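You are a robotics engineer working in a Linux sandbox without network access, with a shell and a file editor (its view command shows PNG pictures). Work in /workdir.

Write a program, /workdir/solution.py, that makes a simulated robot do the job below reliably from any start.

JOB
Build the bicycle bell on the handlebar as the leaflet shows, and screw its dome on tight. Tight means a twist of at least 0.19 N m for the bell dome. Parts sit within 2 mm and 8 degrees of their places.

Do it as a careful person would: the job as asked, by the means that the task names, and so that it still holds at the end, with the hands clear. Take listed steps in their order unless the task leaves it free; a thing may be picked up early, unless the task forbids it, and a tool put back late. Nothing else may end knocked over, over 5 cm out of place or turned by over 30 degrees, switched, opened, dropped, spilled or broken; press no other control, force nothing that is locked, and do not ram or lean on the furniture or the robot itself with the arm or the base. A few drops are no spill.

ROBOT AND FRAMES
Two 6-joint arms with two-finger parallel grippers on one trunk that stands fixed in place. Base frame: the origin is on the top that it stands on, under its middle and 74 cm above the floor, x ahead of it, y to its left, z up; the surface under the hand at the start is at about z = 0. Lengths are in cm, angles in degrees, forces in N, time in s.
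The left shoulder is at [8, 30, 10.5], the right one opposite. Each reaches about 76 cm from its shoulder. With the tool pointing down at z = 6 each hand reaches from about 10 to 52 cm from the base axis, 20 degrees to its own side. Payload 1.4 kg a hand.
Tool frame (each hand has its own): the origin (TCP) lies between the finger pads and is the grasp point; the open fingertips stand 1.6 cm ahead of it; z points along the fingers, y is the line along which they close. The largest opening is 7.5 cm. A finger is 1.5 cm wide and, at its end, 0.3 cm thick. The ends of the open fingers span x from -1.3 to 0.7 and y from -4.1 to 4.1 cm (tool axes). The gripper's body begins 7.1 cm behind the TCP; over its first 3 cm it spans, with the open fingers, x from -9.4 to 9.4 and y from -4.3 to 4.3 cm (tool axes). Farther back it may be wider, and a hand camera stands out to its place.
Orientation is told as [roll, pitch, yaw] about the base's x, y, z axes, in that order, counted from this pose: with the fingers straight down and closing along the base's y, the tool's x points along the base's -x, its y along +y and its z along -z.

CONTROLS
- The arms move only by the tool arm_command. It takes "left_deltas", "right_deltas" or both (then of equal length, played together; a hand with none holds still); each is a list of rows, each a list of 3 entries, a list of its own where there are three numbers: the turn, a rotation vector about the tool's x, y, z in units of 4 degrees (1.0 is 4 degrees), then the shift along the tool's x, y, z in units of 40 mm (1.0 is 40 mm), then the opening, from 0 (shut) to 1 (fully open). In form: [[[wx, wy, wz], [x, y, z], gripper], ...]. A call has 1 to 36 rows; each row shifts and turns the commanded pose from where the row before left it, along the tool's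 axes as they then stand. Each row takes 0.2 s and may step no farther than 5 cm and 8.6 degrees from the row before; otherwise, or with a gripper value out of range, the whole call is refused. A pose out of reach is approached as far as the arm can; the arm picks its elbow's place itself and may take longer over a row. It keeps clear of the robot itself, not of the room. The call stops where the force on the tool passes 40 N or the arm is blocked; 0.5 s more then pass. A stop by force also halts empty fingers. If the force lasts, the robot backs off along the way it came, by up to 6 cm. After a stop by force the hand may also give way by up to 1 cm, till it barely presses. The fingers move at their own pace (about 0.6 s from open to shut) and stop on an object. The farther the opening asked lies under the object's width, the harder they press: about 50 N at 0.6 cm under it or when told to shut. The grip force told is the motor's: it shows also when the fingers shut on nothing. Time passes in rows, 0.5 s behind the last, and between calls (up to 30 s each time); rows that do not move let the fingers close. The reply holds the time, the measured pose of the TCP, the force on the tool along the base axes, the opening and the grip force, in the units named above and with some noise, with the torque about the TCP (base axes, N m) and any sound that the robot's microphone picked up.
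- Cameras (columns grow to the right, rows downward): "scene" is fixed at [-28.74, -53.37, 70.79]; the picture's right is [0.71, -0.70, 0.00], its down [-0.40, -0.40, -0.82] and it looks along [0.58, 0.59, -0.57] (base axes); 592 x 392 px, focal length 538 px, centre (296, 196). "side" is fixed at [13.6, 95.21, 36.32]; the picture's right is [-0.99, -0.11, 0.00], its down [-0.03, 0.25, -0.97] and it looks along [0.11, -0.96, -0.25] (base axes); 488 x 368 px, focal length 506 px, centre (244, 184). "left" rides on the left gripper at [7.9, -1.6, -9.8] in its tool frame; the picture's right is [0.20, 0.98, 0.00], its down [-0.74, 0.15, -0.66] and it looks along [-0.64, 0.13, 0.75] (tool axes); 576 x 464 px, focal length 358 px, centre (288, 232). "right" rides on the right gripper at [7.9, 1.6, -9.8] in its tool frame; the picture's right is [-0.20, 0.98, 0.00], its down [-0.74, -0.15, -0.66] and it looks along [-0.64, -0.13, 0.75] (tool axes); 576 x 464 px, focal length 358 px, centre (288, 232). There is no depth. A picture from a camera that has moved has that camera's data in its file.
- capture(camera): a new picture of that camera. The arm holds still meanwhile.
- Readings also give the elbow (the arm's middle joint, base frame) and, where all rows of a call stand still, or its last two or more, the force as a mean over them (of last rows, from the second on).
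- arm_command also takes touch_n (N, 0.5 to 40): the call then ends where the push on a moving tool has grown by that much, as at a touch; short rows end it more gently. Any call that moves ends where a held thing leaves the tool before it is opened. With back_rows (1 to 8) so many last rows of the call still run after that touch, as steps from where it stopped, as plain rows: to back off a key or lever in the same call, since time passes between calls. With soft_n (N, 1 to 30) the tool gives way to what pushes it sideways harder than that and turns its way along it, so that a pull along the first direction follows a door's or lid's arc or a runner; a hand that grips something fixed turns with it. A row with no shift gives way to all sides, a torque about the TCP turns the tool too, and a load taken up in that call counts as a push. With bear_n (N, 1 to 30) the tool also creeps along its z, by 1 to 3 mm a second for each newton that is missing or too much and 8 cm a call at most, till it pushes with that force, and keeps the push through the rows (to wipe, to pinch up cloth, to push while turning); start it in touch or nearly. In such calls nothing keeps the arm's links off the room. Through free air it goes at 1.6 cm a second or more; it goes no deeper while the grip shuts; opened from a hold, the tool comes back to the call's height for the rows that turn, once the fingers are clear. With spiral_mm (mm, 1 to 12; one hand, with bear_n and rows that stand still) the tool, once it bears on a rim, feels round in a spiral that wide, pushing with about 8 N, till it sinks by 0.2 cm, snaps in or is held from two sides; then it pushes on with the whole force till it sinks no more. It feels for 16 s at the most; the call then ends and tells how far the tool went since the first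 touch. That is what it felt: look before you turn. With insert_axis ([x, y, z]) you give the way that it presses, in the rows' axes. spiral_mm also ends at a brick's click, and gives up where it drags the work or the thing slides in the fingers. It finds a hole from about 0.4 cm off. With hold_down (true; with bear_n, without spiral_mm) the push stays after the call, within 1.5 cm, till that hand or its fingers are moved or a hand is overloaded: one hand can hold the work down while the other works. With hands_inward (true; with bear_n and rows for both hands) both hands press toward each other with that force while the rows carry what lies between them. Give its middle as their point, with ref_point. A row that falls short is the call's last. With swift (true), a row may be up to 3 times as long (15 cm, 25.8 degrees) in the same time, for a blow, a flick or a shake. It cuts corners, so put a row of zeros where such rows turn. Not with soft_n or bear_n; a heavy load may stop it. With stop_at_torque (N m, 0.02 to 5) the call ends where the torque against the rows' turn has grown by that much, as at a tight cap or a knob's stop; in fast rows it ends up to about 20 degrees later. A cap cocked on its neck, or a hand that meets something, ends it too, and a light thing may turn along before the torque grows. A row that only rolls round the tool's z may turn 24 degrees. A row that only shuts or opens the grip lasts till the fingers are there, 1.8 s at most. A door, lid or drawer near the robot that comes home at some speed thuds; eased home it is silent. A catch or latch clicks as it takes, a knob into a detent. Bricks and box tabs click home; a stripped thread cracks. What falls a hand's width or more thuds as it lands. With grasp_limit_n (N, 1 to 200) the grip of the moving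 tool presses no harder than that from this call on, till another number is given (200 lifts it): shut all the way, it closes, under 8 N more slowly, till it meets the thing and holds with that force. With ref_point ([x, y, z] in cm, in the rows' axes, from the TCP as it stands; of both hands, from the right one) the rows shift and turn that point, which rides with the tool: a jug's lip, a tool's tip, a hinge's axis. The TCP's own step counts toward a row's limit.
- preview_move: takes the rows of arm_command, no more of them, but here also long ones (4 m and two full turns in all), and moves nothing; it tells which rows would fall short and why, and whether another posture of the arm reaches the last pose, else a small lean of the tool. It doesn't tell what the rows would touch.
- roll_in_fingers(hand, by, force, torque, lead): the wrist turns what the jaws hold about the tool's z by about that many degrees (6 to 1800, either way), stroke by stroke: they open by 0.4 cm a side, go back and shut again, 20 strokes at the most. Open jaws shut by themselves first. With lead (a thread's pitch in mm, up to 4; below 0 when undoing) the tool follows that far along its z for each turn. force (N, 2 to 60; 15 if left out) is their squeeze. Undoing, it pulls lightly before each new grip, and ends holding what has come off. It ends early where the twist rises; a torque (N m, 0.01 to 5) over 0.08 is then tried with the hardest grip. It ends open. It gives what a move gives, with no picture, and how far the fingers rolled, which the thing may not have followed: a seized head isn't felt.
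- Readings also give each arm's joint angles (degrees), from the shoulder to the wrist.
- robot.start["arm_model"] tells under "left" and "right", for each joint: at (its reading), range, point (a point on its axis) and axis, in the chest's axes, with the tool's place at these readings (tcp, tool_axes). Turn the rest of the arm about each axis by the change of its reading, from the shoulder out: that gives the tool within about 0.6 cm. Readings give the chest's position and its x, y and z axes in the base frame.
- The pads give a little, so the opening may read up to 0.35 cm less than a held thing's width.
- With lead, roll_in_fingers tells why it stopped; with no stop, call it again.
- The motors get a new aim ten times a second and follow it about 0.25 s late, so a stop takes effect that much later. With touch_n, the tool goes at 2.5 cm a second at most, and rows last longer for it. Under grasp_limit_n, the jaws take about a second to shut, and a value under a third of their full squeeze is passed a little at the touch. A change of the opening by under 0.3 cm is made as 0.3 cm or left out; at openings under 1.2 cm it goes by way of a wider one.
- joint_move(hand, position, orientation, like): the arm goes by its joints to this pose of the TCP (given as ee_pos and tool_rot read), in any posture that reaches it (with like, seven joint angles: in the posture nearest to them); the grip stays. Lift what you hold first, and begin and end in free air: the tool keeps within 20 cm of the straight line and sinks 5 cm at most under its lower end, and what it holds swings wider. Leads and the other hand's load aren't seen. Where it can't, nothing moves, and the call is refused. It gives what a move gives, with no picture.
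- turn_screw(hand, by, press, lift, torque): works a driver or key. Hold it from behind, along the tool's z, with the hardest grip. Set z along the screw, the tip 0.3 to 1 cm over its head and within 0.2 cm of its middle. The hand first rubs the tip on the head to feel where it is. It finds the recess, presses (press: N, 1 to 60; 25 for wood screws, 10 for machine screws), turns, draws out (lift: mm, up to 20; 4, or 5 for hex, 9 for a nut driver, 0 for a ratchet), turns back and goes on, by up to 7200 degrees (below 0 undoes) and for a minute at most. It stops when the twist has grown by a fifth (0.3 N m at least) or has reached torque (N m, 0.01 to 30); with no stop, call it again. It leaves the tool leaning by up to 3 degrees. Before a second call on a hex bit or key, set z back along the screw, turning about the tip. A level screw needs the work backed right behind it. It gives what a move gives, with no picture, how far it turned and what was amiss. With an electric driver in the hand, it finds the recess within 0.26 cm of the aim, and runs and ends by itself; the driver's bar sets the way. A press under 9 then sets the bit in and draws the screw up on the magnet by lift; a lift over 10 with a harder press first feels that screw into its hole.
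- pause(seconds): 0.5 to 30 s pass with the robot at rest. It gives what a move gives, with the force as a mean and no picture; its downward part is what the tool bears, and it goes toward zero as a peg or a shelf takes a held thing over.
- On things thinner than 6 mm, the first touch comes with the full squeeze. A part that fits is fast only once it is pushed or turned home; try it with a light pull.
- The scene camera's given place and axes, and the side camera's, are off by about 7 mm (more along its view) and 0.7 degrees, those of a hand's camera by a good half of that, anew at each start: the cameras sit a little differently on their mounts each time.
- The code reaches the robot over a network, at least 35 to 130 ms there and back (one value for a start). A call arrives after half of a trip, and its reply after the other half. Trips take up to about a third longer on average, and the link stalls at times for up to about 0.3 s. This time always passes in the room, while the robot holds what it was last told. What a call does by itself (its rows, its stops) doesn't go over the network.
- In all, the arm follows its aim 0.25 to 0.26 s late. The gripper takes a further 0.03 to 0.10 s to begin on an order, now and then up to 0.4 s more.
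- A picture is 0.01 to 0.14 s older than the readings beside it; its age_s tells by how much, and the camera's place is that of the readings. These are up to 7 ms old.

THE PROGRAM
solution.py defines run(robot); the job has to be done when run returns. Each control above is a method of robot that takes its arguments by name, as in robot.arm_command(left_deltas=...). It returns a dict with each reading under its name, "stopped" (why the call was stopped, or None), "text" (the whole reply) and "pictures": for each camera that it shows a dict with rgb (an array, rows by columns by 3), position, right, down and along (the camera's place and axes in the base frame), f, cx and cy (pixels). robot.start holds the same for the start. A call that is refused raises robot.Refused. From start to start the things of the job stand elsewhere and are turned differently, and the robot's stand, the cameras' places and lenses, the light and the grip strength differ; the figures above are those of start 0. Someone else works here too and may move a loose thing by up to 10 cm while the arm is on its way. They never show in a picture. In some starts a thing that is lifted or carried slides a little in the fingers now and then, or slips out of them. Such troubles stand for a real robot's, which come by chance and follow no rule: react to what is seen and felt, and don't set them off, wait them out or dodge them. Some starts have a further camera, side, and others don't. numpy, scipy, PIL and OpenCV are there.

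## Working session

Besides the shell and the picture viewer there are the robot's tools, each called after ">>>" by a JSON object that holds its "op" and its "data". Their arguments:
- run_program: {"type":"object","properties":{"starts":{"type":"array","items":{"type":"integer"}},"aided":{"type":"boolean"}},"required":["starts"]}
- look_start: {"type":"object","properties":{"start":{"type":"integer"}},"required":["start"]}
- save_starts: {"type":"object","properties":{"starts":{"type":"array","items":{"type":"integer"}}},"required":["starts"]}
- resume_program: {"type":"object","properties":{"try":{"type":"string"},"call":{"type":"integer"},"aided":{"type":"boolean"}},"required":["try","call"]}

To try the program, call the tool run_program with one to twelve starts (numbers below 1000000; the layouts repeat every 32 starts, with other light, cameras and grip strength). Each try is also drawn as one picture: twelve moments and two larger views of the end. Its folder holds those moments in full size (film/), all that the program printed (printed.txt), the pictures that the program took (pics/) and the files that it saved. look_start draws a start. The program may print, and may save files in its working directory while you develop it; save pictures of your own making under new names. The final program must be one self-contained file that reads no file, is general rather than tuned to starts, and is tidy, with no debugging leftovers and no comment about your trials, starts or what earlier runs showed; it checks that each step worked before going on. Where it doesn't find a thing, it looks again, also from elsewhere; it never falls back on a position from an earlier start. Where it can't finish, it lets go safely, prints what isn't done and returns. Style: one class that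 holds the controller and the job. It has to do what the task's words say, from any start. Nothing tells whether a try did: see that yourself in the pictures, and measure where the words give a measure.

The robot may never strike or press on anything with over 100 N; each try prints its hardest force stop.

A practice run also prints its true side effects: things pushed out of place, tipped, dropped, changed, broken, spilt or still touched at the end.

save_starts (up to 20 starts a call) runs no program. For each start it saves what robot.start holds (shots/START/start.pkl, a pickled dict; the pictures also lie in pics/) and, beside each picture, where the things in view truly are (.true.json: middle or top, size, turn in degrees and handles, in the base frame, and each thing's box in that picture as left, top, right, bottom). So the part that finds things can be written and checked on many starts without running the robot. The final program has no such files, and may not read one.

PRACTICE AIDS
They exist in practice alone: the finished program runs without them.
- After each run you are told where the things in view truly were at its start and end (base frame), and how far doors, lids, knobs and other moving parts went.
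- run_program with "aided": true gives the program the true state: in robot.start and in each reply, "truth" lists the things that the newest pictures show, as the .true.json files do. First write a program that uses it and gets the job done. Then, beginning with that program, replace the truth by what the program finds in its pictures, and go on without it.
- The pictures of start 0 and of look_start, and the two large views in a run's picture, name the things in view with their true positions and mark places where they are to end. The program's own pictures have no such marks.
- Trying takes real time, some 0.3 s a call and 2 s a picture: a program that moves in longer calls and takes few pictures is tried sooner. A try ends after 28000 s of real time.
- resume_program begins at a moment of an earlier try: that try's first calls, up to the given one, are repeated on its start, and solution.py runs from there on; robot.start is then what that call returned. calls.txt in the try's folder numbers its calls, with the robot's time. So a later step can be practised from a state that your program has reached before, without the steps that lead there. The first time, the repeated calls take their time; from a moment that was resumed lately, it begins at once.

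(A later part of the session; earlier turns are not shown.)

View /tmp/a.png

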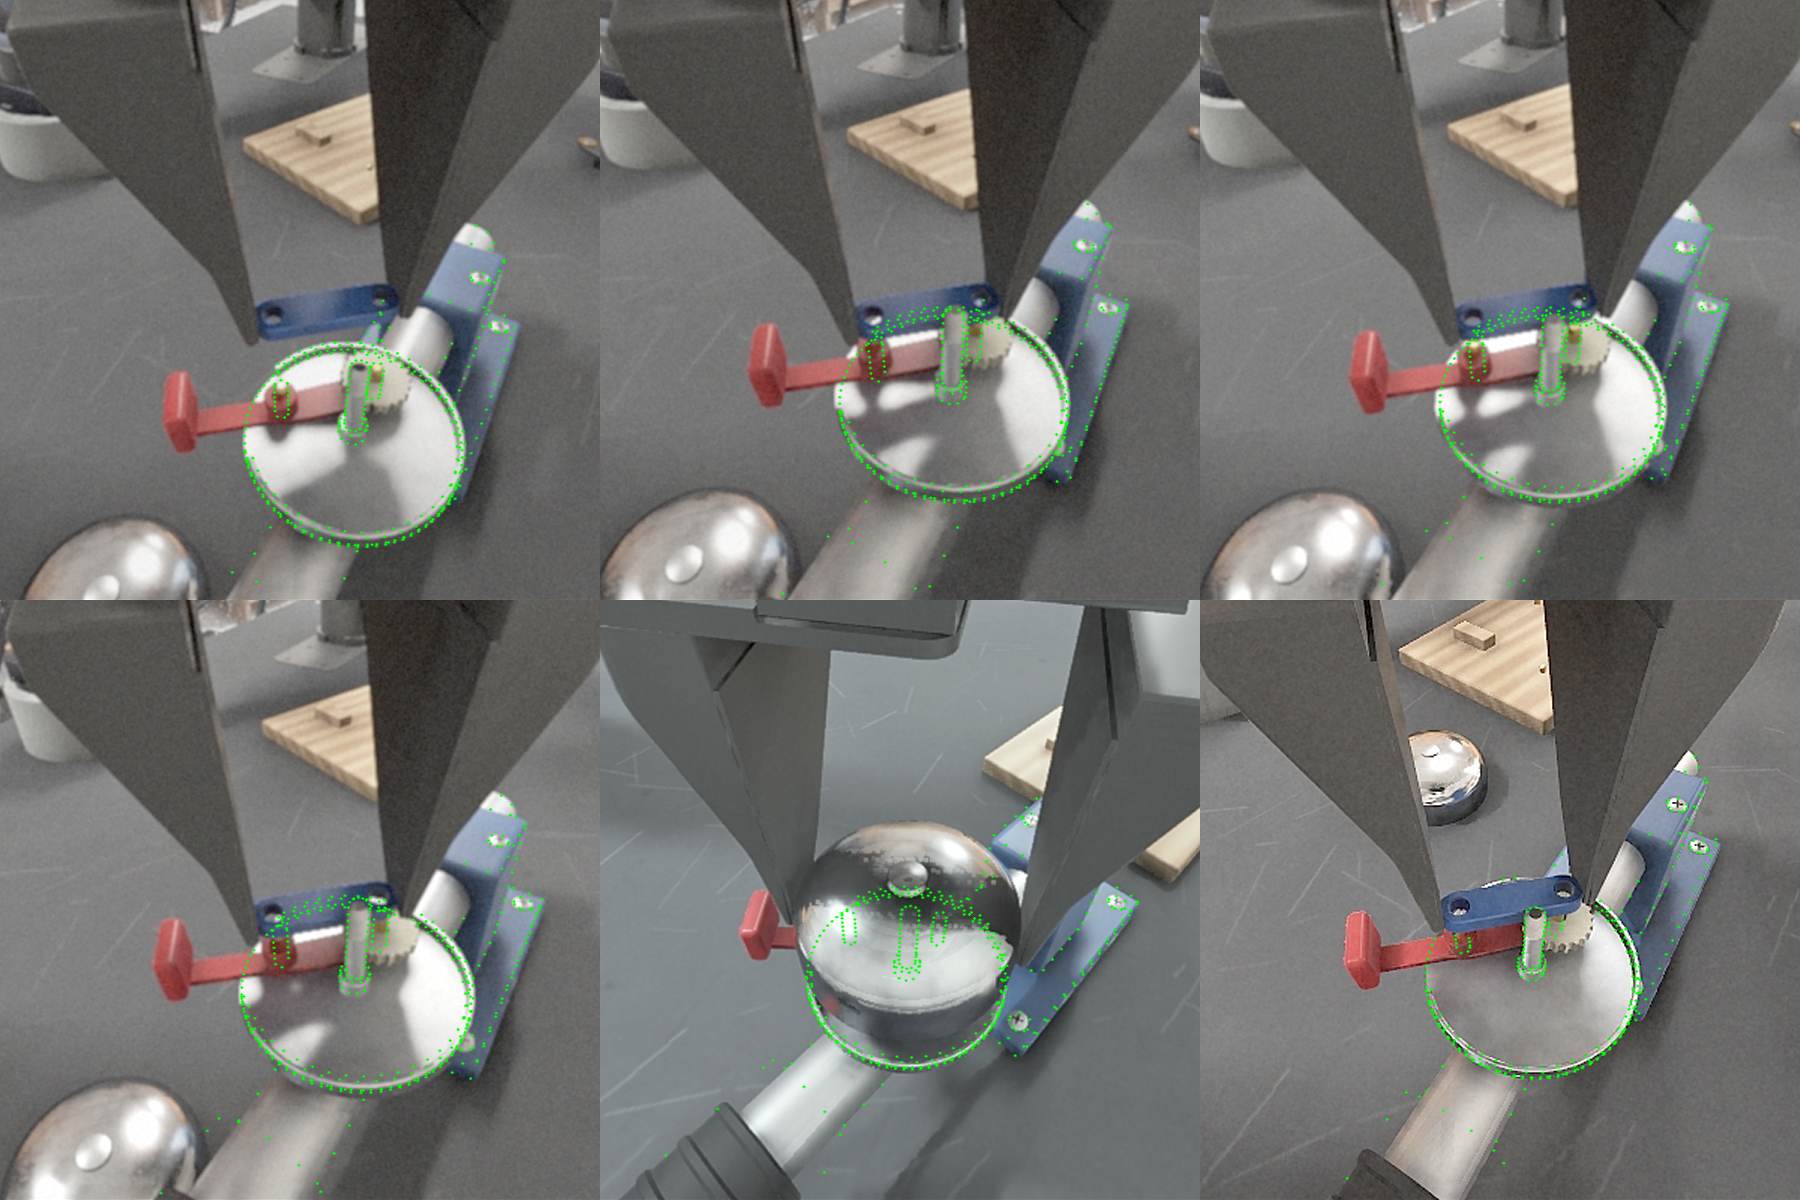

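```bash
cd /workdir/runs; for r in 033_start{71,73,83,84,93,106} 032*; do echo "== $r"; grep -E "plan |home\?|TROUBLE|reseat|inspect|start \[|twists" $r/log.txt | cut -c1-130; done
```

```text
== 033_start71
  56.1 #28 plan lever left stop 1 total 0.81 efforts 0.19 0.62 pick [   7.28    5.65 -104.16   21.46   24.69    3.16] put [  11.71
 124.9 #75 home? [-0.21  0.    0.6   0.02  0.01  0.05]
 128.2 #78 inspect lever 0.69 0.75 [ 2.51 -4.5  -0.78 -0.    0.01  0.03]
 128.2 #78 plan gear left stop 1 total 0.48 efforts 0.1 0.38 pick [   4.17    2.43 -119.36   29.84   21.68    3.49] put [-2.07  3.
 182.5 #128 home? [ 0.74  0.29  0.09 -0.02 -0.05 -0.19]
 185.6 #131 inspect gear 0.75 0.56 [-1.23 -0.01  0.05 -0.    0.    0.  ]
 185.6 #131 plan bridge right stop 1 total 1.05 efforts 0.31 0.74 pick [ -6.16   0.19 176.28  23.48  14.69   3.69] put [  1.67   3
 197.7 #134 plan bridge right stop 1 total 1.0 efforts 0.42 0.59 pick [  0.    -0.   175.69  22.17  14.8    3.7 ] put [  0.     0.
 241.3 #174 home? [-0.14  0.07 -0.18  0.06 -0.06  0.05]
 244.5 #177 inspect bridge 0.86 0.83 [-1.58 -0.72  1.5  -0.04  0.01  0.01]
 244.5 #178 inspect lever 0.77 0.55 [ 1.08 -3.01 -2.39 -0.02  0.02  0.05]
 244.5 #178 plan striker left stop 9 total 1.79 efforts 0.33 0.08 pick [  -0.      0.   -165.7    24.97  -13.83    2.5 ] put [ 0. 
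 309.2 #221 plan striker right stop 1 total 0.37 efforts 0.09 0.28 pick [  4.19  -2.42 119.91  17.56   0.36   2.5 ] put [-0.02 -4.
 319.3 #224 plan striker right stop 1 total 0.37 efforts 0.09 0.28 pick [  4.25  -2.36 121.81  16.46   0.14   2.49] put [-0.02 -4.
 378.1 #281 home? [-0.11  1.04 -0.03 -0.06  0.05 -0.01]
 381.4 #284 inspect striker 0.66 0.93 [ 1.59 -1.99  0.63 -0.   -0.01  0.07]
 381.4 #284 plan dome right stop 1 total 0.33 efforts 0.09 0.24 pick [ -0.     0.    56.59  30.   -34.04   1.99] put [  0.     0. 
 436.3 #332 start [ 0.01 -0.23  0.1 ] [-3.1, -2.4, 7.0] [0.11, -0.08, 0.05]
 579.0 #389 twists [0.   0.22 0.24 0.27 0.26 0.35 0.31 0.33 0.29 0.26 0.35 0.58]
 581.4 #392 inspect lever 0.77 0.23 [ 0.99 -2.36 -0.3   0.01  0.01  0.09]
== 033_start73
  55.4 #28 plan lever left stop 0 total 5.45 efforts 0.2 0.2 pick [ -7.82  -8.72 -21.28  36.97  -2.87   2.77] put [ -7.82  -8.72 -
 153.8 #75 plan lever right stop 1 total 0.91 efforts 0.16 0.75 pick [ 2.11 -7.81 30.13 12.99 -7.01  1.97] put [  1.01  -7.96  14.
 198.6 #123 home? [ 0.26 -0.97  0.88  0.04  0.   -0.02]
 202.1 #126 inspect lever 0.75 0.92 [ 2.58 -5.14 -1.08 -0.01 -0.01  0.13]
 202.1 #126 plan gear left stop 1 total 0.72 efforts 0.21 0.52 pick [-7.89 10.22 75.06 20.86 18.79  3.46] put [-6.45 10.82 61.41 3
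 251.7 #173 home? [ 0.33 -0.47  0.01 -0.   -0.01  0.07]
 255.1 #176 inspect gear 0.66 0.56 [ 0.24  0.89  0.86  0.01 -0.    0.02]
 255.1 #176 plan bridge right stop 1 total 0.72 efforts 0.15 0.57 pick [ -0.    -0.   171.53  13.77  11.58   3.7 ] put [ -0.    -0
 312.7 #229 home? [-1.03  0.21 -0.94 -0.07  0.13 -0.05]
 315.9 #232 inspect bridge 0.74 0.62 [ 0.73  0.26 -2.9  -0.01 -0.02 -0.07]
 315.9 #233 inspect lever 0.74 0.52 [ 1.13 -2.97  0.11 -0.01 -0.    0.01]
 315.9 #233 plan striker left stop 37 total 3.64 efforts 0.97 0.81 pick [  7.84  29.31 -29.26  14.56  25.83   2.3 ] put [-39.    1
 330.0 #236 plan striker left stop 15 total 1.73 efforts 0.29 0.1 pick [ -4.92  -2.77 -86.92  14.08  24.72   2.38] put [ 0.    0. 
 335.7 #238 plan striker left stop 21 total 3.51 efforts 2.06 0.11 pick [  -0.01   -0.   -112.27   14.06   23.04    2.73] put [   
 344.5 #240 plan striker left stop 2 total 6.96 efforts 4.7 0.93 pick [ 22.69  23.98 -84.7   13.98  25.52   2.3 ] put [ 0.   30.  
 380.0 #264 TROUBLE a finger has come down on something by the striker
 388.0 #268 plan striker left stop 15 total 2.49 efforts 1.05 0.1 pick [-6.1   3.63 68.29 14.26 23.59  2.7 ] put [   0.     -0.   
 410.2 #282 TROUBLE the striker is not between the fingers
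 416.0 #286 plan striker left stop 0 total 5.36 efforts 0.11 0.11 pick [ 0.   -0.   45.39 16.46 27.91  2.5 ] put [ 0.   -0.   45.3
 505.8 #335 plan striker right stop 1 total 1.07 efforts 0.72 0.35 pick [ 18.8   -7.81 133.79  13.11  -7.18   2.45] put [  0.23 -1
 560.0 #382 home? [ 0.03 -0.04 -0.25  0.13 -0.05 -2.3 ]
 587.4 #417 home? [-0.22  1.78 -0.27 -0.03 -0.02 -0.21]
 590.7 #420 inspect striker 0.66 0.91 [ 4.03  2.8  -1.32  0.01  0.01  0.23]
 590.7 #420 reseat striker right 0.24 [ -0.     0.   -64.67  31.25 -11.93  10.43] 1.25
 614.2 #443 inspect striker 0.64 0.93 [  0.41  -0.03 -20.34   0.01   0.01  -0.01]
 614.2 #443 reseat striker right 0.24 [ -1.3   -7.93 -18.66  31.12 -10.32  10.19] 4.29
 633.5 #460 inspect striker 0.64 0.92 [ 1.48 -0.81  2.4  -0.   -0.01  0.14]
 633.5 #460 plan dome right stop 1 total 0.33 efforts 0.11 0.21 pick [  7.87  -1.82 148.73  19.39  -0.28   2.29] put [  0.     0. 
 684.4 #503 start [-0.15 -0.01 -0.03] [0.7, 1.3, 8.7] [0.02, 0.16, 0.07]
 835.4 #562 twists [0.   0.24 0.22 0.26 0.23 0.27 0.28 0.28 0.27 0.25 0.3  0.23 0.44 0.47]
 838.0 #565 inspect lever 0.75 0.26 [ 0.59 -2.15 -1.48  0.    0.01 -0.05]
== 033_start83
  50.6 #28 plan lever left stop 1 total 0.76 efforts 0.27 0.49 pick [   0.      0.   -168.26   23.07    8.87    1.98] put [   0.  
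  74.6 #31 TROUBLE the lever is no longer where it was
  84.4 #37 plan lever right stop 13 total 2.83 efforts 0.78 0.48 pick [-22.81  10.4  129.37  22.92   4.48   1.9 ] put [  5.93  19.
 109.8 #45 TROUBLE stopped in row 8 (right hand): the force on the tool passed its limit at 42 N (the readings are from after the 
 115.2 #49 plan lever right stop 13 total 3.43 efforts 1.66 0.19 pick [-11.4    5.23 130.27  23.     5.24   1.97] put [  2.97   9.
 126.7 #51 plan lever right stop 13 total 6.2 efforts 4.15 0.48 pick [-22.87  10.34 129.73  23.15   5.1    1.9 ] put [  5.93  19.4
 157.4 #74 TROUBLE the lever has slipped out of the fingers
 162.7 #78 plan lever left stop 1 total 0.55 efforts 0.1 0.45 pick [  -0.      0.   -138.92   19.87    5.98    1.97] put [   0.   
 175.7 #81 plan lever left stop 1 total 0.55 efforts 0.16 0.39 pick [  -8.74   -4.52 -125.05   19.15    5.25    1.97] put [  -7.42
 216.4 #123 home? [-0.28 -0.52 -0.21  0.03 -0.04 -0.11]
 219.4 #126 inspect lever 0.81 0.92 [-2.1  -4.2  -1.6   0.01  0.    0.12]
 219.4 #126 plan gear left stop 0 total 23.57 efforts 6.66 6.66 pick [ -9.64 -23.8  -43.05  30.67  14.93   3.06] put [ -9.64 -23.8
 227.8 #128 TROUBLE the gear is no longer where it was
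 240.3 #134 plan gear right stop 0 total 29.9 efforts 15.2 15.2 pick [-25.84 -29.75 127.52  31.36  15.23   2.97] put [-25.84 -29.7
 253.1 #137 plan gear left stop 1 total 0.62 efforts 0.36 0.26 pick [  0.     0.   119.81  54.94  33.02   1.9 ] put [ 0.    0.   1
 265.3 #140 plan gear left stop 1 total 0.41 efforts 0.15 0.26 pick [  0.     0.   108.32  50.45  29.25   3.06] put [ 0.    0.   1
 301.7 #178 home? [-0.25 -0.24 -0.04  0.05 -0.03 -0.93]
 317.1 #199 home? [ 0.09  0.05  0.21  0.01 -0.04 -0.38]
 320.1 #202 inspect gear 0.67 0.55 [-0.69  2.26  1.39  0.    0.   -0.01]
 320.1 #202 plan bridge left stop 1 total 1.07 efforts 0.48 0.59 pick [  0.    -0.   -43.63  43.15  28.56   1.7 ] put [ -0.    -0.
 324.6 #204 plan bridge left stop 1 total 0.7 efforts 0.11 0.59 pick [ -0.    -0.   -46.79  41.22  27.7    3.09] put [ -0.    -0. 
 361.5 #245 home? [-0.1  -0.01 -0.32  0.03  0.03  0.05]
 364.7 #248 inspect bridge 0.92 0.89 [-1.18 -0.16  1.26 -0.02  0.01  0.05]
 364.7 #249 inspect lever 0.81 0.64 [-1.26 -3.92 -1.05 -0.01  0.01  0.12]
 364.7 #249 plan striker left stop 0 total 5.41 efforts 0.16 0.16 pick [ -0.     0.   -87.88  49.91  39.13   2.49] put [ -0.     0
 440.7 #291 plan striker right stop 14 total 1.5 efforts 0.08 0.09 pick [-0.   -0.   19.89 13.61 -8.02  2.51] put [  0.     0.   -
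 467.1 #311 TROUBLE the striker has slipped out of the fingers
 473.4 #315 plan striker right stop 0 total 5.33 efforts 0.08 0.08 pick [ 0.   -0.   64.09 12.45 -9.88  2.5 ] put [ 0.   -0.   64.
 504.9 #335 TROUBLE the striker has slipped out of the fingers
 515.0 #341 plan striker right stop 0 total 5.33 efforts 0.08 0.08 pick [  0.    -0.    23.14  12.34 -10.03   2.49] put [  0.    -
 522.1 #343 TROUBLE the striker is no longer where it was
 533.6 #349 plan striker left stop 0 total 5.37 efforts 0.12 0.12 pick [   0.      0.   -157.     12.24  -10.08    2.5 ] put [   0
 548.3 #352 TROUBLE the striker is no longer where it was
 554.4 #356 plan striker right stop 0 total 5.33 efforts 0.08 0.08 pick [  0.     0.    69.72  11.91 -10.88   2.5 ] put [  0.     
 638.0 #403 plan striker left stop 1 total 1.03 efforts 0.81 0.23 pick [ 11.52  -1.5  164.77  14.55  -7.02   2.5 ] put [ -3.08  -7
 695.2 #459 home? [ 0.13  1.53 -0.2  -0.08 -0.03  0.01]
 698.2 #462 inspect striker 0.69 0.94 [-2.41 -1.42 -1.05 -0.    0.01  0.08]
 698.2 #462 plan dome left stop 1 total 0.3 efforts 0.09 0.21 pick [ -0.     0.   -59.57   8.25  11.99   2.  ] put [ 0.    0.   75
 739.4 #500 TROUBLE the base of the bell is not to be seen
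 758.2 #513 plan dome left stop 1 total 0.3 efforts 0.09 0.21 pick [  0.     0.   -14.88  14.54   6.5    2.01] put [ 0.    0.   75
 774.4 #527 TROUBLE a finger has come down on something by the dome
 780.2 #531 plan dome left stop 1 total 0.3 efforts 0.09 0.21 pick [  -0.      0.   -106.02   14.56    6.28    2.  ] put [ 0.    0
 822.9 #570 start [-0.09  0.13 -0.06] [2.6, 0.9, 7.4] [-0.37, 0.26, 0.02]
 972.3 #628 twists [0.   0.16 0.2  0.27 0.23 0.29 0.26 0.32 0.27 0.3  0.26 0.29 0.53]
 980.2 #633 inspect lever 0.81 0.45 [-0.88 -3.4  -0.6  -0.02 -0.01 -0.04]
== 033_start84
  54.0 #28 plan lever right stop 1 total 0.59 efforts 0.15 0.44 pick [  0.    -0.   -44.23  36.03   1.55   1.97] put [ -0.    -0. 
 122.8 #79 home? [ 0.06  0.01  1.69 -0.02  0.02  0.  ]
 126.0 #82 inspect lever 0.79 0.75 [ 1.79 -3.62 -0.25  0.01  0.03  0.04]
 126.0 #82 plan gear left stop 1 total 0.5 efforts 0.1 0.4 pick [-2.66  3.39 76.05 27.82 20.28  3.49] put [-2.14  3.61 61.34 30.93
 171.7 #123 home? [ 0.13  0.34  0.12  0.   -0.09 -1.37]
 192.5 #151 home? [ 0.59  0.5   0.31  0.01 -0.02  0.02]
 195.8 #154 inspect gear 0.7 0.54 [-0.96 -0.58 -0.8  -0.01  0.    0.01]
 195.8 #154 plan bridge right stop 1 total 1.36 efforts 0.59 0.77 pick [  0.88   3.94 -25.16  19.47  16.09   3.69] put [  1.6    3
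 235.7 #188 home? [ 0.3   0.11  0.71 -0.    0.03  0.07]
 238.8 #191 inspect bridge 0.91 1.0 [-0.74 -0.6   1.49 -0.03 -0.01  0.11]
 238.8 #192 inspect lever 0.85 0.57 [ 1.03 -3.3  -1.92  0.    0.02  0.08]
 238.8 #192 plan striker right stop 15 total 4.96 efforts 2.18 1.39 pick [-10.99 -43.4  -27.57  24.49   0.95   1.64] put [ 20.91  
 270.6 #213 TROUBLE the striker has slipped out of the fingers
 277.6 #217 plan striker left stop 0 total 5.71 efforts 0.39 0.39 pick [  11.07    7.   -114.96   24.26    3.09    1.82] put [  11
 309.5 #235 TROUBLE a finger has come down on something by the striker
 315.6 #239 plan striker left stop 0 total 6.01 efforts 0.69 0.69 pick [  -0.68    1.03 -118.26   23.99    2.8     2.06] put [  -0
 341.0 #257 TROUBLE a finger has come down on something by the striker
 347.4 #261 plan striker left stop 0 total 6.77 efforts 1.52 1.52 pick [  31.27   19.89 -115.21   23.8     2.16    1.81] put [  31
 376.1 #282 TROUBLE a finger has come down on something by the striker
 382.4 #286 plan striker right stop 0 total 6.85 efforts 1.61 1.61 pick [ 22.84 -35.32  58.66  24.02   2.23   1.76] put [ 22.84 -3
 414.8 #305 TROUBLE the fingers missed the striker
 423.7 #309 plan striker left stop 0 total 5.34 efforts 0.09 0.09 pick [   0.      0.   -119.78   25.05    4.67    2.5 ] put [   0
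 511.4 #357 plan striker right stop 1 total 0.39 efforts 0.12 0.27 pick [ 3.16 -7.58 45.13 17.35  2.    2.48] put [ 0.1  -8.    1.
 554.0 #397 home? [-0.14  0.21 -0.15  0.02 -0.06 -2.19]
 577.7 #428 home? [-0.1   1.14 -0.15 -0.06  0.02 -0.04]
 580.8 #431 inspect striker 0.76 0.93 [-0.56 -3.43 -0.24 -0.    0.    0.14]
 580.8 #431 plan dome right stop 1 total 0.34 efforts 0.09 0.25 pick [ -0.     0.    85.35  38.88 -34.4    2.  ] put [  0.     0. 
 622.5 #465 start [-0.06  0.05  0.05] [0.9, 2.8, 8.9] [-0.19, 0.0, 0.06]
 830.0 #592 twists [0.   0.21 0.13 0.15 0.21 0.27 0.25 0.22 0.3  0.26 0.25 0.21 0.18 0.21 0.24 0.3  0.3  0.31 0.32 0.44]
 832.5 #595 inspect lever 0.82 0.35 [ 1.36 -2.44  2.65  0.02  0.02  0.04]
== 033_start93
  55.5 #28 plan lever right stop 1 total 1.05 efforts 0.45 0.6 pick [-18.91   7.71 134.58  26.24 -27.85   1.91] put [-20.57   5.97
 101.8 #62 home? [-0.33 -0.07  0.64 -0.09  0.05 -0.1 ]
 105.4 #65 inspect lever 0.69 0.68 [ 1.87 -1.47  0.18  0.    0.01 -0.02]
 105.4 #65 plan gear right stop 1 total 0.87 efforts 0.48 0.39 pick [  2.06   3.64 -58.97  31.79  13.18   3.49] put [ -2.09   3.63
 154.2 #108 home? [ 0.07 -0.12  0.12 -0.05 -0.   -0.04]
 157.7 #111 inspect gear 0.67 0.54 [-2.06  1.71  0.47  0.    0.   -0.03]
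 157.7 #111 plan bridge right stop 1 total 0.71 efforts 0.16 0.55 pick [ -0.    -0.   -24.75  23.37   8.85   3.7 ] put [  0.     0
 209.8 #161 home? [-0.37 -0.09 -0.1   0.08 -0.13  0.25]
 212.9 #164 inspect bridge 0.89 0.72 [-1.37  0.01 -2.32  0.01  0.01 -0.02]
 212.9 #165 inspect lever 0.62 0.48 [ 1.06 -2.43  0.74  0.    0.01 -0.03]
 212.9 #165 plan striker left stop 2 total 1.48 efforts 0.09 0.09 pick [ -0.     0.   -48.9   25.09  20.82   3.7 ] put [ 0.   -0. 
 263.3 #196 plan striker right stop 1 total 0.31 efforts 0.09 0.22 pick [ 3.14 -3.14 89.79 17.5  -4.05  2.48] put [ -0.01  -4.    
 273.3 #199 plan striker right stop 1 total 0.31 efforts 0.09 0.22 pick [  4.03  -2.55 115.37  17.24  -2.87   2.49] put [ -0.01  -
 301.5 #221 TROUBLE the striker has slipped out of the fingers
 306.6 #225 plan striker right stop 1 total 0.35 efforts 0.08 0.27 pick [  0.     0.   -33.69  17.17  -3.13   2.49] put [  0.     
 358.0 #271 home? [-0.16  0.21  0.68 -0.14  0.06  0.1 ]
 361.2 #274 inspect striker 0.76 0.92 [ 0.1  -1.39 -0.39 -0.   -0.01  0.02]
 361.2 #274 plan dome right stop 3 total 2.25 efforts 0.5 0.46 pick [-12.6    4.03 144.03  23.89 -18.73   1.76] put [  2.62   9.77
 403.1 #302 plan dome right stop 1 total 0.3 efforts 0.09 0.21 pick [ 0.    0.   -0.01 16.01 -8.48  2.  ] put [  0.     0.   -60.2
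 449.5 #344 start [-0.04 -0.15  0.19] [-0.1, -0.4, 6.8] [-0.01, 0.09, 0.09]
 603.6 #409 twists [0.   0.17 0.24 0.22 0.23 0.27 0.25 0.28 0.27 0.23 0.24 0.23 0.26 0.29 0.29 0.19 0.29 0.22 0.12 0.19 0.34 0.43]
 606.2 #412 inspect lever 0.55 0.39 [-0.09 -0.56  1.51 -0.    0.   -0.05]
== 033_start106
  53.5 #28 plan lever left stop 1 total 0.59 efforts 0.17 0.42 pick [  -7.81   -5.27 -111.75   11.17   16.65    1.97] put [ -4.46 
 107.9 #67 home? [ 0.19 -0.1  -0.32 -0.   -0.02 -0.09]
 111.2 #70 inspect lever 0.78 0.88 [ 0.27 -4.12 -2.69 -0.02  0.    0.06]
 111.2 #70 plan gear left stop 1 total 0.53 efforts 0.12 0.4 pick [ -2.09  -7.82 -29.83  26.25  21.16   3.5 ] put [  -7.45   -5.54
 162.4 #120 home? [ 0.23  0.01 -0.01  0.02  0.02  0.1 ]
 165.5 #123 inspect gear 0.67 0.66 [-1.6  -0.32 -0.08 -0.01  0.   -0.02]
 165.5 #123 plan bridge left stop 1 total 1.06 efforts 0.1 0.96 pick [ 0.33 -3.99  9.46 21.79 12.68  3.7 ] put [ -1.71  -3.75 -48.
 222.1 #181 home? [ 0.05  0.02 -0.   -0.03  0.03  0.06]
 225.2 #184 inspect bridge 0.93 0.76 [-0.28 -0.8   1.91 -0.02  0.    0.02]
 225.2 #185 inspect lever 0.86 0.59 [ 1.68 -3.85 -0.73 -0.01  0.01  0.05]
< truncated lines 165-187 >
...1.73   2.48] put [ -3.7   -9
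 433.9 #289 plan striker right stop 1 total 0.39 efforts 0.13 0.26 pick [  9.43  -3.9  134.79  16.03  -7.07   2.49] put [ 0.01 -8.
 477.6 #328 home? [-0.13  0.48 -0.03  0.11 -0.08 -2.21]
 493.4 #349 home? [-0.18  1.54  0.02 -0.08  0.02 -0.03]
 496.3 #352 inspect striker 0.73 0.93 [ 0.13 -2.78  0.16  0.    0.    0.13]
 496.3 #352 plan dome right stop 1 total 0.33 efforts 0.09 0.24 pick [ -0.     0.     7.41  22.06 -19.81   2.  ] put [  0.     0. 
 537.6 #385 start [-0.04 -0.06  0.02] [-1.4, 1.5, 7.3] [-0.16, -0.37, -0.02]
 678.2 #445 twists [0.   0.2  0.27 0.23 0.26 0.26 0.31 0.24 0.26 0.3  0.29 0.34 0.51]
 680.8 #448 inspect lever 0.74 0.26 [ 0.49 -2.   -1.05  0.    0.01 -0.05]
== 032_start41
  51.4 #28 plan lever left stop 0 total 5.27 efforts 0.2 0.2 pick [ -7.61  -8.89 -18.67  37.26  -2.89   2.78] put [ -7.61  -8.89 -
 140.1 #77 plan lever right stop 1 total 0.53 efforts 0.15 0.37 pick [ 5.23 -6.83 74.77 13.04 -7.08  1.98] put [  6.24  -6.31  89.
 176.2 #116 home? [ 0.33  0.62  0.75 -0.01 -0.03 -0.03]
 179.2 #119 inspect lever 0.8 0.89 [ 3.1  -4.87 -0.04  0.03 -0.    0.13]
 179.2 #119 plan gear left stop 1 total 0.73 efforts 0.21 0.52 pick [  15.76    4.13 -149.9    20.67   18.24    3.46] put [-6.44 1
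 231.6 #162 home? [ 0.85  0.04 -0.24  0.02  0.02  0.05]
 234.5 #165 inspect gear 0.71 0.56 [ 0.3   0.92  0.43  0.01 -0.   -0.  ]
 234.5 #165 plan bridge right stop 1 total 0.72 efforts 0.16 0.57 pick [ -0.    -0.   172.27  14.1   11.85   3.7 ] put [ -0.    -0
 281.8 #210 home? [ 0.01  0.11 -0.24  0.05  0.13 -0.11]
 285.0 #213 inspect bridge 0.78 0.36 [ 0.4   0.04  6.33  0.01 -0.01 -0.41]
 285.0 #214 inspect lever 0.82 0.47 [ 1.15 -2.14  0.06  0.01  0.02 -0.06]
 285.0 #214 TROUBLE there is no way to take hold of the striker
 293.0 #218 plan striker left stop 0 total 6.81 efforts 1.74 1.74 pick [ 0.2  40.   -0.56 14.32 26.29  2.12] put [ 0.2  40.   -0.5
 306.1 #221 plan striker left stop 26 total 15.67 efforts 12.49 1.37 pick [-7.81 41.5   0.49 14.98 24.76  2.25] put [ 31.3   31.3 
 310.1 #223 plan striker left stop 26 total 18.48 efforts 15.29 1.37 pick [-7.35 41.51  0.63 15.01 24.76  2.25] put [ 31.3   31.3 
 315.6 #225 plan striker left stop 26 total 22.45 efforts 19.27 1.37 pick [-6.78 41.39  0.77 15.01 24.75  2.25] put [ 31.3   31.3 
 321.6 #227 plan striker left stop 26 total 26.18 efforts 22.99 1.37 pick [-6.36 41.25  0.96 15.01 24.73  2.25] put [ 31.3   31.3 
 327.6 #229 plan striker left stop 26 total 27.26 efforts 24.08 1.37 pick [-6.18 41.12  0.97 15.   24.74  2.25] put [ 31.3   31.3 
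 333.6 #231 TROUBLE the striker could not be measured
 342.3 #235 plan striker left stop 26 total 15.13 efforts 11.95 1.37 pick [-7.41 40.46  0.81 15.28 25.06  2.26] put [ 31.3   31.3 
 347.4 #237 plan striker left stop 26 total 16.5 efforts 13.31 1.37 pick [-7.11 40.41  0.84 15.   24.75  2.26] put [ 31.3   31.3  
 353.5 #239 plan striker left stop 26 total 18.36 efforts 15.17 1.37 pick [-6.72 40.24  0.92 14.99 24.75  2.27] put [ 31.3   31.3 
 359.4 #241 plan striker left stop 26 total 20.75 efforts 17.56 1.37 pick [-6.42 40.27  1.   14.99 24.74  2.27] put [ 31.3   31.3 
 365.5 #243 plan striker left stop 26 total 22.52 efforts 19.33 1.37 pick [-6.21 40.22  1.1  14.98 24.73  2.27] put [ 31.3   31.3 
 371.7 #245 plan striker left stop 26 total 22.99 efforts 19.8 1.37 pick [-6.08 40.11  1.1  14.98 24.73  2.27] put [ 31.3   31.3  
 378.1 #247 TROUBLE the striker could not be measured
 387.1 #251 plan striker left stop 26 total 17.42 efforts 14.23 1.37 pick [-7.34 41.01  0.86 15.25 25.07  2.25] put [ 31.3   31.3 
 392.5 #253 plan striker left stop 26 total 19.07 efforts 15.88 1.37 pick [-6.93 40.88  0.74 15.   24.75  2.26] put [ 31.3   31.3 
 398.5 #255 plan striker left stop 26 total 20.77 efforts 17.58 1.37 pick [-6.63 40.65  0.94 14.99 24.74  2.26] put [ 31.3   31.3 
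 404.5 #257 plan striker left stop 26 total 22.99 efforts 19.81 1.37 pick [-6.34 40.62  0.96 15.   24.74  2.26] put [ 31.3   31.3 
 410.1 #259 plan striker left stop 26 total 23.98 efforts 20.79 1.37 pick [-6.25 40.62  1.04 14.99 24.73  2.26] put [ 31.3   31.3 
 416.0 #261 plan striker left stop 26 total 26.06 efforts 22.87 1.37 pick [-6.02 40.5   1.18 14.98 24.73  2.26] put [ 31.3   31.3 
 422.4 #263 TROUBLE the striker could not be measured
 432.0 #267 plan striker left stop 26 total 14.88 efforts 11.69 1.37 pick [-7.44 40.43  0.82 15.27 25.05  2.26] put [ 31.3   31.3 
 437.3 #269 plan striker left stop 26 total 17.69 efforts 14.5 1.37 pick [-6.87 40.37  0.81 15.   24.75  2.26] put [ 31.3   31.3  
 443.4 #271 plan striker left stop 26 total 20.55 efforts 17.36 1.37 pick [-6.45 40.29  0.97 14.99 24.74  2.27] put [ 31.3   31.3 
 449.3 #273 plan striker left stop 26 total 23.0 efforts 19.81 1.37 pick [-6.23 40.32  1.15 14.99 24.73  2.26] put [ 31.3   31.3  
 454.7 #275 plan striker left stop 26 total 25.65 efforts 22.46 1.37 pick [-5.99 40.4   1.17 14.99 24.73  2.26] put [ 31.3   31.3 
 460.8 #277 plan striker left stop 26 total 27.2 efforts 24.01 1.37 pick [-5.85 40.43  1.17 14.99 24.73  2.26] put [ 31.3   31.3  
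 466.9 #279 TROUBLE the striker could not be measured
 476.2 #283 plan striker left stop 26 total 12.32 efforts 9.14 1.37 pick [-7.73 39.95  0.72 15.27 25.05  2.27] put [ 31.3   31.3  
 481.5 #285 plan striker left stop 26 total 14.77 efforts 11.58 1.37 pick [-7.21 40.05  0.8  14.98 24.76  2.27] put [ 31.3   31.3 
 487.4 #287 plan striker left stop 26 total 15.95 efforts 12.76 1.37 pick [-6.96 39.96  0.9  14.98 24.75  2.27] put [ 31.3   31.3 
 493.5 #289 plan striker left stop 26 total 17.7 efforts 14.51 1.37 pick [-6.68 40.04  0.88 14.99 24.74  2.27] put [ 31.3   31.3  
 499.6 #291 plan striker left stop 26 total 17.26 efforts 14.07 1.37 pick [-6.66 39.78  1.04 14.98 24.74  2.27] put [ 31.3   31.3 
 505.2 #293 plan striker left stop 26 total 18.7 efforts 15.51 1.37 pick [-6.4  39.82  0.9  14.98 24.73  2.27] put [ 31.3   31.3  
 511.4 #295 TROUBLE the striker could not be measured
 519.4 #299 plan striker left stop 26 total 15.08 efforts 11.9 1.37 pick [-7.55 40.61  0.9  15.25 25.13  2.26] put [ 31.3   31.3  
 524.7 #301 plan striker left stop 26 total 16.7 efforts 13.51 1.37 pick [-7.11 40.51  0.78 15.   24.76  2.26] put [ 31.3   31.3  
 530.6 #303 plan striker left stop 26 total 19.3 efforts 16.11 1.37 pick [-6.65 40.36  0.93 14.99 24.75  2.26] put [ 31.3   31.3  
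 536.4 #305 plan striker left stop 26 total 20.55 efforts 17.37 1.37 pick [-6.52 40.34  1.07 14.99 24.74  2.26] put [ 31.3   31.3 
 542.1 #307 plan striker left stop 26 total 24.22 efforts 21.03 1.37 pick [-6.2  40.59  1.01 14.99 24.73  2.26] put [ 31.3   31.3 
 547.9 #309 plan striker left stop 26 total 24.25 efforts 21.06 1.37 pick [-6.07 40.37  1.05 14.99 24.73  2.26] put [ 31.3   31.3 
 553.2 #311 TROUBLE the striker could not be measured
 562.0 #315 plan striker left stop 26 total 16.89 efforts 13.7 1.37 pick [-7.32 40.84  0.85 15.27 25.09  2.26] put [ 31.3   31.3  
 567.2 #317 plan striker left stop 26 total 18.92 efforts 15.73 1.37 pick [-6.92 40.82  0.73 15.   24.75  2.26] put [ 31.3   31.3 
 572.8 #319 plan striker left stop 26 total 22.44 efforts 19.25 1.37 pick [-6.54 40.89  0.89 15.   24.74  2.26] put [ 31.3   31.3 
 578.5 #321 plan striker left stop 26 total 25.0 efforts 21.81 1.37 pick [-6.37 40.97  1.06 15.   24.74  2.25] put [ 31.3   31.3  
 584.3 #323 plan striker left stop 26 total 25.84 efforts 22.65 1.37 pick [-6.16 40.76  1.09 14.99 24.73  2.26] put [ 31.3   31.3 
 590.1 #325 plan striker left stop 26 total 27.56 efforts 24.37 1.37 pick [-5.99 40.77  1.06 15.   24.73  2.26] put [ 31.3   31.3 
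 595.9 #327 TROUBLE the striker could not be measured
 604.5 #331 plan striker left stop 26 total 15.6 efforts 12.41 1.37 pick [-7.32 40.43  0.88 15.28 25.05  2.26] put [ 31.3   31.3  
 609.6 #333 plan striker left stop 26 total 17.02 efforts 13.83 1.37 pick [-6.94 40.35  0.74 15.   24.75  2.27] put [ 31.3   31.3 
 615.5 #335 plan striker left stop 26 total 18.23 efforts 15.04 1.37 pick [-6.65 40.08  0.97 14.99 24.75  2.27] put [ 31.3   31.3 
 621.1 #337 plan striker left stop 26 total 20.38 efforts 17.19 1.37 pick [-6.33 40.02  1.03 14.98 24.74  2.27] put [ 31.3   31.3 
 627.0 #339 plan striker left stop 26 total 20.54 efforts 17.35 1.37 pick [-6.17 39.74  1.13 14.98 24.73  2.27] put [ 31.3   31.3 
 633.0 #341 plan striker left stop 26 total 22.51 efforts 19.32 1.37 pick [-5.98 39.82  1.17 14.98 24.73  2.27] put [ 31.3   31.3 
 638.9 #343 TROUBLE the striker could not be measured
 647.3 #347 plan striker left stop 26 total 15.44 efforts 12.25 1.37 pick [-7.24 40.27  0.85 15.27 25.07  2.27] put [ 31.3   31.3 
 652.5 #349 plan striker left stop 26 total 17.83 efforts 14.64 1.37 pick [-6.77 40.26  0.79 14.99 24.75  2.27] put [ 31.3   31.3 
 658.5 #351 plan striker left stop 26 total 18.46 efforts 15.27 1.37 pick [-6.6  40.06  0.95 14.99 24.74  2.27] put [ 31.3   31.3 
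 665.0 #353 plan striker left stop 26 total 20.1 efforts 16.91 1.37 pick [-6.29 39.91  0.99 14.98 24.73  2.27] put [ 31.3   31.3  
 670.5 #355 plan striker left stop 26 total 19.98 efforts 16.79 1.37 pick [-6.2  39.64  1.17 14.98 24.73  2.27] put [ 31.3   31.3 
 676.6 #357 plan striker left stop 26 total 19.46 efforts 16.27 1.37 pick [-6.1  39.31  1.23 14.97 24.73  2.28] put [ 31.3   31.3 
 682.8 #359 TROUBLE the striker could not be measured
 692.0 #363 plan striker left stop 26 total 16.59 efforts 13.4 1.37 pick [-7.21 40.56  0.87 15.29 25.07  2.26] put [ 31.3   31.3  
 697.2 #365 plan striker left stop 26 total 18.22 efforts 15.03 1.37 pick [-6.84 40.55  0.68 14.99 24.75  2.26] put [ 31.3   31.3 
 702.7 #367 plan striker left stop 26 total 19.79 efforts 16.61 1.37 pick [-6.54 40.27  0.99 14.99 24.74  2.27] put [ 31.3   31.3 
 708.2 #369 plan striker left stop 26 total 20.39 efforts 17.2 1.37 pick [-6.5  40.28  1.06 14.99 24.74  2.27] put [ 31.3   31.3  
 714.4 #371 plan striker left stop 26 total 21.98 efforts 18.79 1.37 pick [-6.29 40.28  1.06 14.99 24.74  2.26] put [ 31.3   31.3 
 720.5 #373 plan striker left stop 26 total 23.43 efforts 20.24 1.37 pick [-6.15 40.26  1.18 14.98 24.73  2.26] put [ 31.3   31.3 
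 726.8 #375 TROUBLE the striker could not be measured
 735.2 #379 plan striker left stop 26 total 17.19 efforts 14.01 1.37 pick [-7.26 40.83  0.86 15.22 25.11  2.26] put [ 31.3   31.3 
 740.6 #381 plan striker left stop 26 total 19.29 efforts 16.1 1.37 pick [-6.86 40.8   0.75 15.   24.75  2.26] put [ 31.3   31.3  
 746.8 #383 plan striker left stop 26 total 20.76 efforts 17.57 1.37 pick [-6.58 40.6   0.88 15.   24.74  2.26] put [ 31.3   31.3 
 752.9 #385 plan striker left stop 26 total 21.45 efforts 18.26 1.37 pick [-6.48 40.52  0.98 14.99 24.74  2.26] put [ 31.3   31.3 
 759.0 #387 plan striker left stop 26 total 23.59 efforts 20.41 1.37 pick [-6.09 40.25  1.1  14.99 24.73  2.26] put [ 31.3   31.3 
 765.8 #389 TROUBLE there is no way to take hold of the striker
== 032_start55
  63.1 #30 plan lever right stop 0 total 5.18 efforts 0.11 0.11 pick [  1.89  -0.8  -45.9   35.26  -0.88   2.6 ] put [  1.89  -0.8
  90.8 #48 TROUBLE a finger has come down on something by the lever
 133.4 #66 plan lever left stop 0 total 5.34 efforts 0.27 0.27 pick [-13.86  -6.09 -59.39  35.95  -1.4    2.79] put [-13.86  -6.09
 208.4 #115 plan lever right stop 1 total 0.54 efforts 0.09 0.45 pick [-0.   -0.   38.23 19.21 -7.97  1.98] put [  0.     0.   -77
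 252.7 #158 home? [-0.25  0.02  0.48 -0.02 -0.02 -0.76]
 255.8 #161 inspect lever 0.0 0.83 [ 0.51 -1.06 78.93 -0.   -0.01  0.59]
 261.1 #163 inspect lever 0.01 1.0 [ 0.52 -0.47 61.82 -0.   -0.    0.73]
 264.4 #165 inspect lever 0.0 1.0 [-2.13  2.85 -3.21  0.01  0.01  1.43]
 267.7 #167 inspect lever 0.0 1.0 [-0.49 -0.7  63.36 -0.01  0.    0.7 ]
 267.7 #167 TROUBLE the lever is not on its pin
 270.5 #170 inspect lever 0.0 1.0 [-0.51 -0.66 63.54 -0.01  0.    0.72]
 274.9 #172 inspect lever 0.01 1.0 [ 0.06 -0.09 21.42 -0.    0.    1.16]
 278.2 #174 inspect lever 0.0 1.0 [-0.01  1.3  -6.04  0.01 -0.01  1.45]
 282.3 #176 inspect lever 0.01 0.69 [-0.34 -0.37 44.07 -0.    0.   -0.1 ]
 286.7 #178 plan lever right stop 0 total 5.25 efforts 0.19 0.19 pick [ -2.58   1.62 161.13  22.34 -14.43   2.  ] put [ -2.58   1.
 343.0 #212 TROUBLE stopped in row 7 (left hand): the held thing left the tool; the commanded pose is now the measured one
 361.8 #222 plan lever left stop 6 total 1.71 efforts 0.08 0.1 pick [-0.    0.    4.66 24.74 28.75  2.3 ] put [ 0.    0.   26.   1
 397.6 #250 plan lever right stop 1 total 0.53 efforts 0.09 0.44 pick [ 0.   -0.   44.95 19.06 -8.52  1.98] put [ -0.     0.   147
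 440.9 #288 home? [-0.25 -0.18  0.02  0.06 -0.04 -0.93]
 461.9 #315 home? [-0.45  0.27  0.43 -0.08 -0.14 -0.91]
 477.9 #336 home? [ 0.24  0.4   0.07 -0.14  0.06 -1.11]
 493.4 #356 home? [-1.48 -1.91  0.4   0.43 -0.33  0.48]
 519.0 #388 home? [-1.49  0.16  0.33 -0.18 -0.36 -0.7 ]
 521.7 #390 TROUBLE the right hand is caught on something
 540.6 #404 plan lever right stop 1 total 0.54 efforts 0.09 0.45 pick [ 0.   -0.   90.07 19.01 -8.46  1.98] put [  0.     0.   -77
 582.1 #442 home? [ 0.13  0.32  0.03 -0.09  0.06 -0.85]
 593.2 #457 home? [ 0.16  0.23  0.07  0.08 -0.11 -0.95]
 605.5 #473 home? [ 0.38  0.09 -0.03  0.07 -0.1  -0.9 ]
 625.4 #498 home? [ 0.    0.11  0.42 -0.18  0.16  0.24]
 628.7 #501 inspect lever 0.56 0.85 [ 2.68 -3.35  1.18  0.03  0.01  0.05]
 628.7 #501 plan gear right stop 1 total 0.48 efforts 0.16 0.32 pick [ -0.    -0.   166.55  21.99  10.2    3.5 ] put [  0.     0. 
 674.4 #540 home? [-0.07 -0.34  0.05 -0.02  0.01  0.08]
 677.4 #543 inspect gear 0.68 0.52 [-1.64  1.31 -0.26 -0.    0.   -0.04]
 677.4 #543 plan bridge right stop 1 total 0.65 efforts 0.1 0.55 pick [-0.   -0.    4.69 16.87  2.14  3.7 ] put [ -0.    -0.   132
 700.0 #563 TROUBLE stopped in row 5 (right hand): the held thing left the tool; the commanded pose is now the measured one
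 711.5 #569 plan bridge right stop 1 total 0.82 efforts 0.12 0.71 pick [ 0.2   3.99 -5.72 16.77  2.22  3.69] put [ -4.62   2.04 13
 764.9 #625 home? [-0.32  0.48  0.15  0.03 -0.1   0.06]
 768.3 #628 inspect bridge 0.7 0.76 [-1.64  2.33  0.2   0.01  0.01 -0.02]
 768.3 #629 inspect lever 0.5 0.45 [ 0.69 -2.03  2.62  0.01  0.02 -0.14]
 768.3 #629 plan striker right stop 1 total 0.49 efforts 0.26 0.22 pick [  5.    -1.66 143.1   38.18 -12.12   2.49] put [ -0.02  -
 825.7 #685 home? [-0.02  0.25 -0.33 -0.02 -0.02 -0.04]
 829.1 #688 inspect striker 0.57 0.92 [ 0.63 -1.88  0.56 -0.01 -0.    0.01]
 829.1 #688 plan dome right stop 1 total 0.3 efforts 0.09 0.21 pick [  0.     0.   -66.21  34.11 -31.82   2.  ] put [  0.     0.  
 837.0 #690 plan dome right stop 1 total 0.3 efforts 0.09 0.21 pick [ -0.     0.    88.25  39.56 -33.59   2.  ] put [  0.     0.  
 892.7 #740 start [-0.09 -0.    0.11] [0.8, 0.4, 9.6] [0.17, 0.31, 0.03]
1035.5 #797 twists [0.   0.1  0.24 0.17 0.24 0.31 0.28 0.24 0.31 0.27 0.28 0.27 0.27 0.42 0.43]
1038.1 #800 inspect lever 0.53 0.36 [ 1.36 -0.64  2.05  0.01  0.01 -0.3 ]
```

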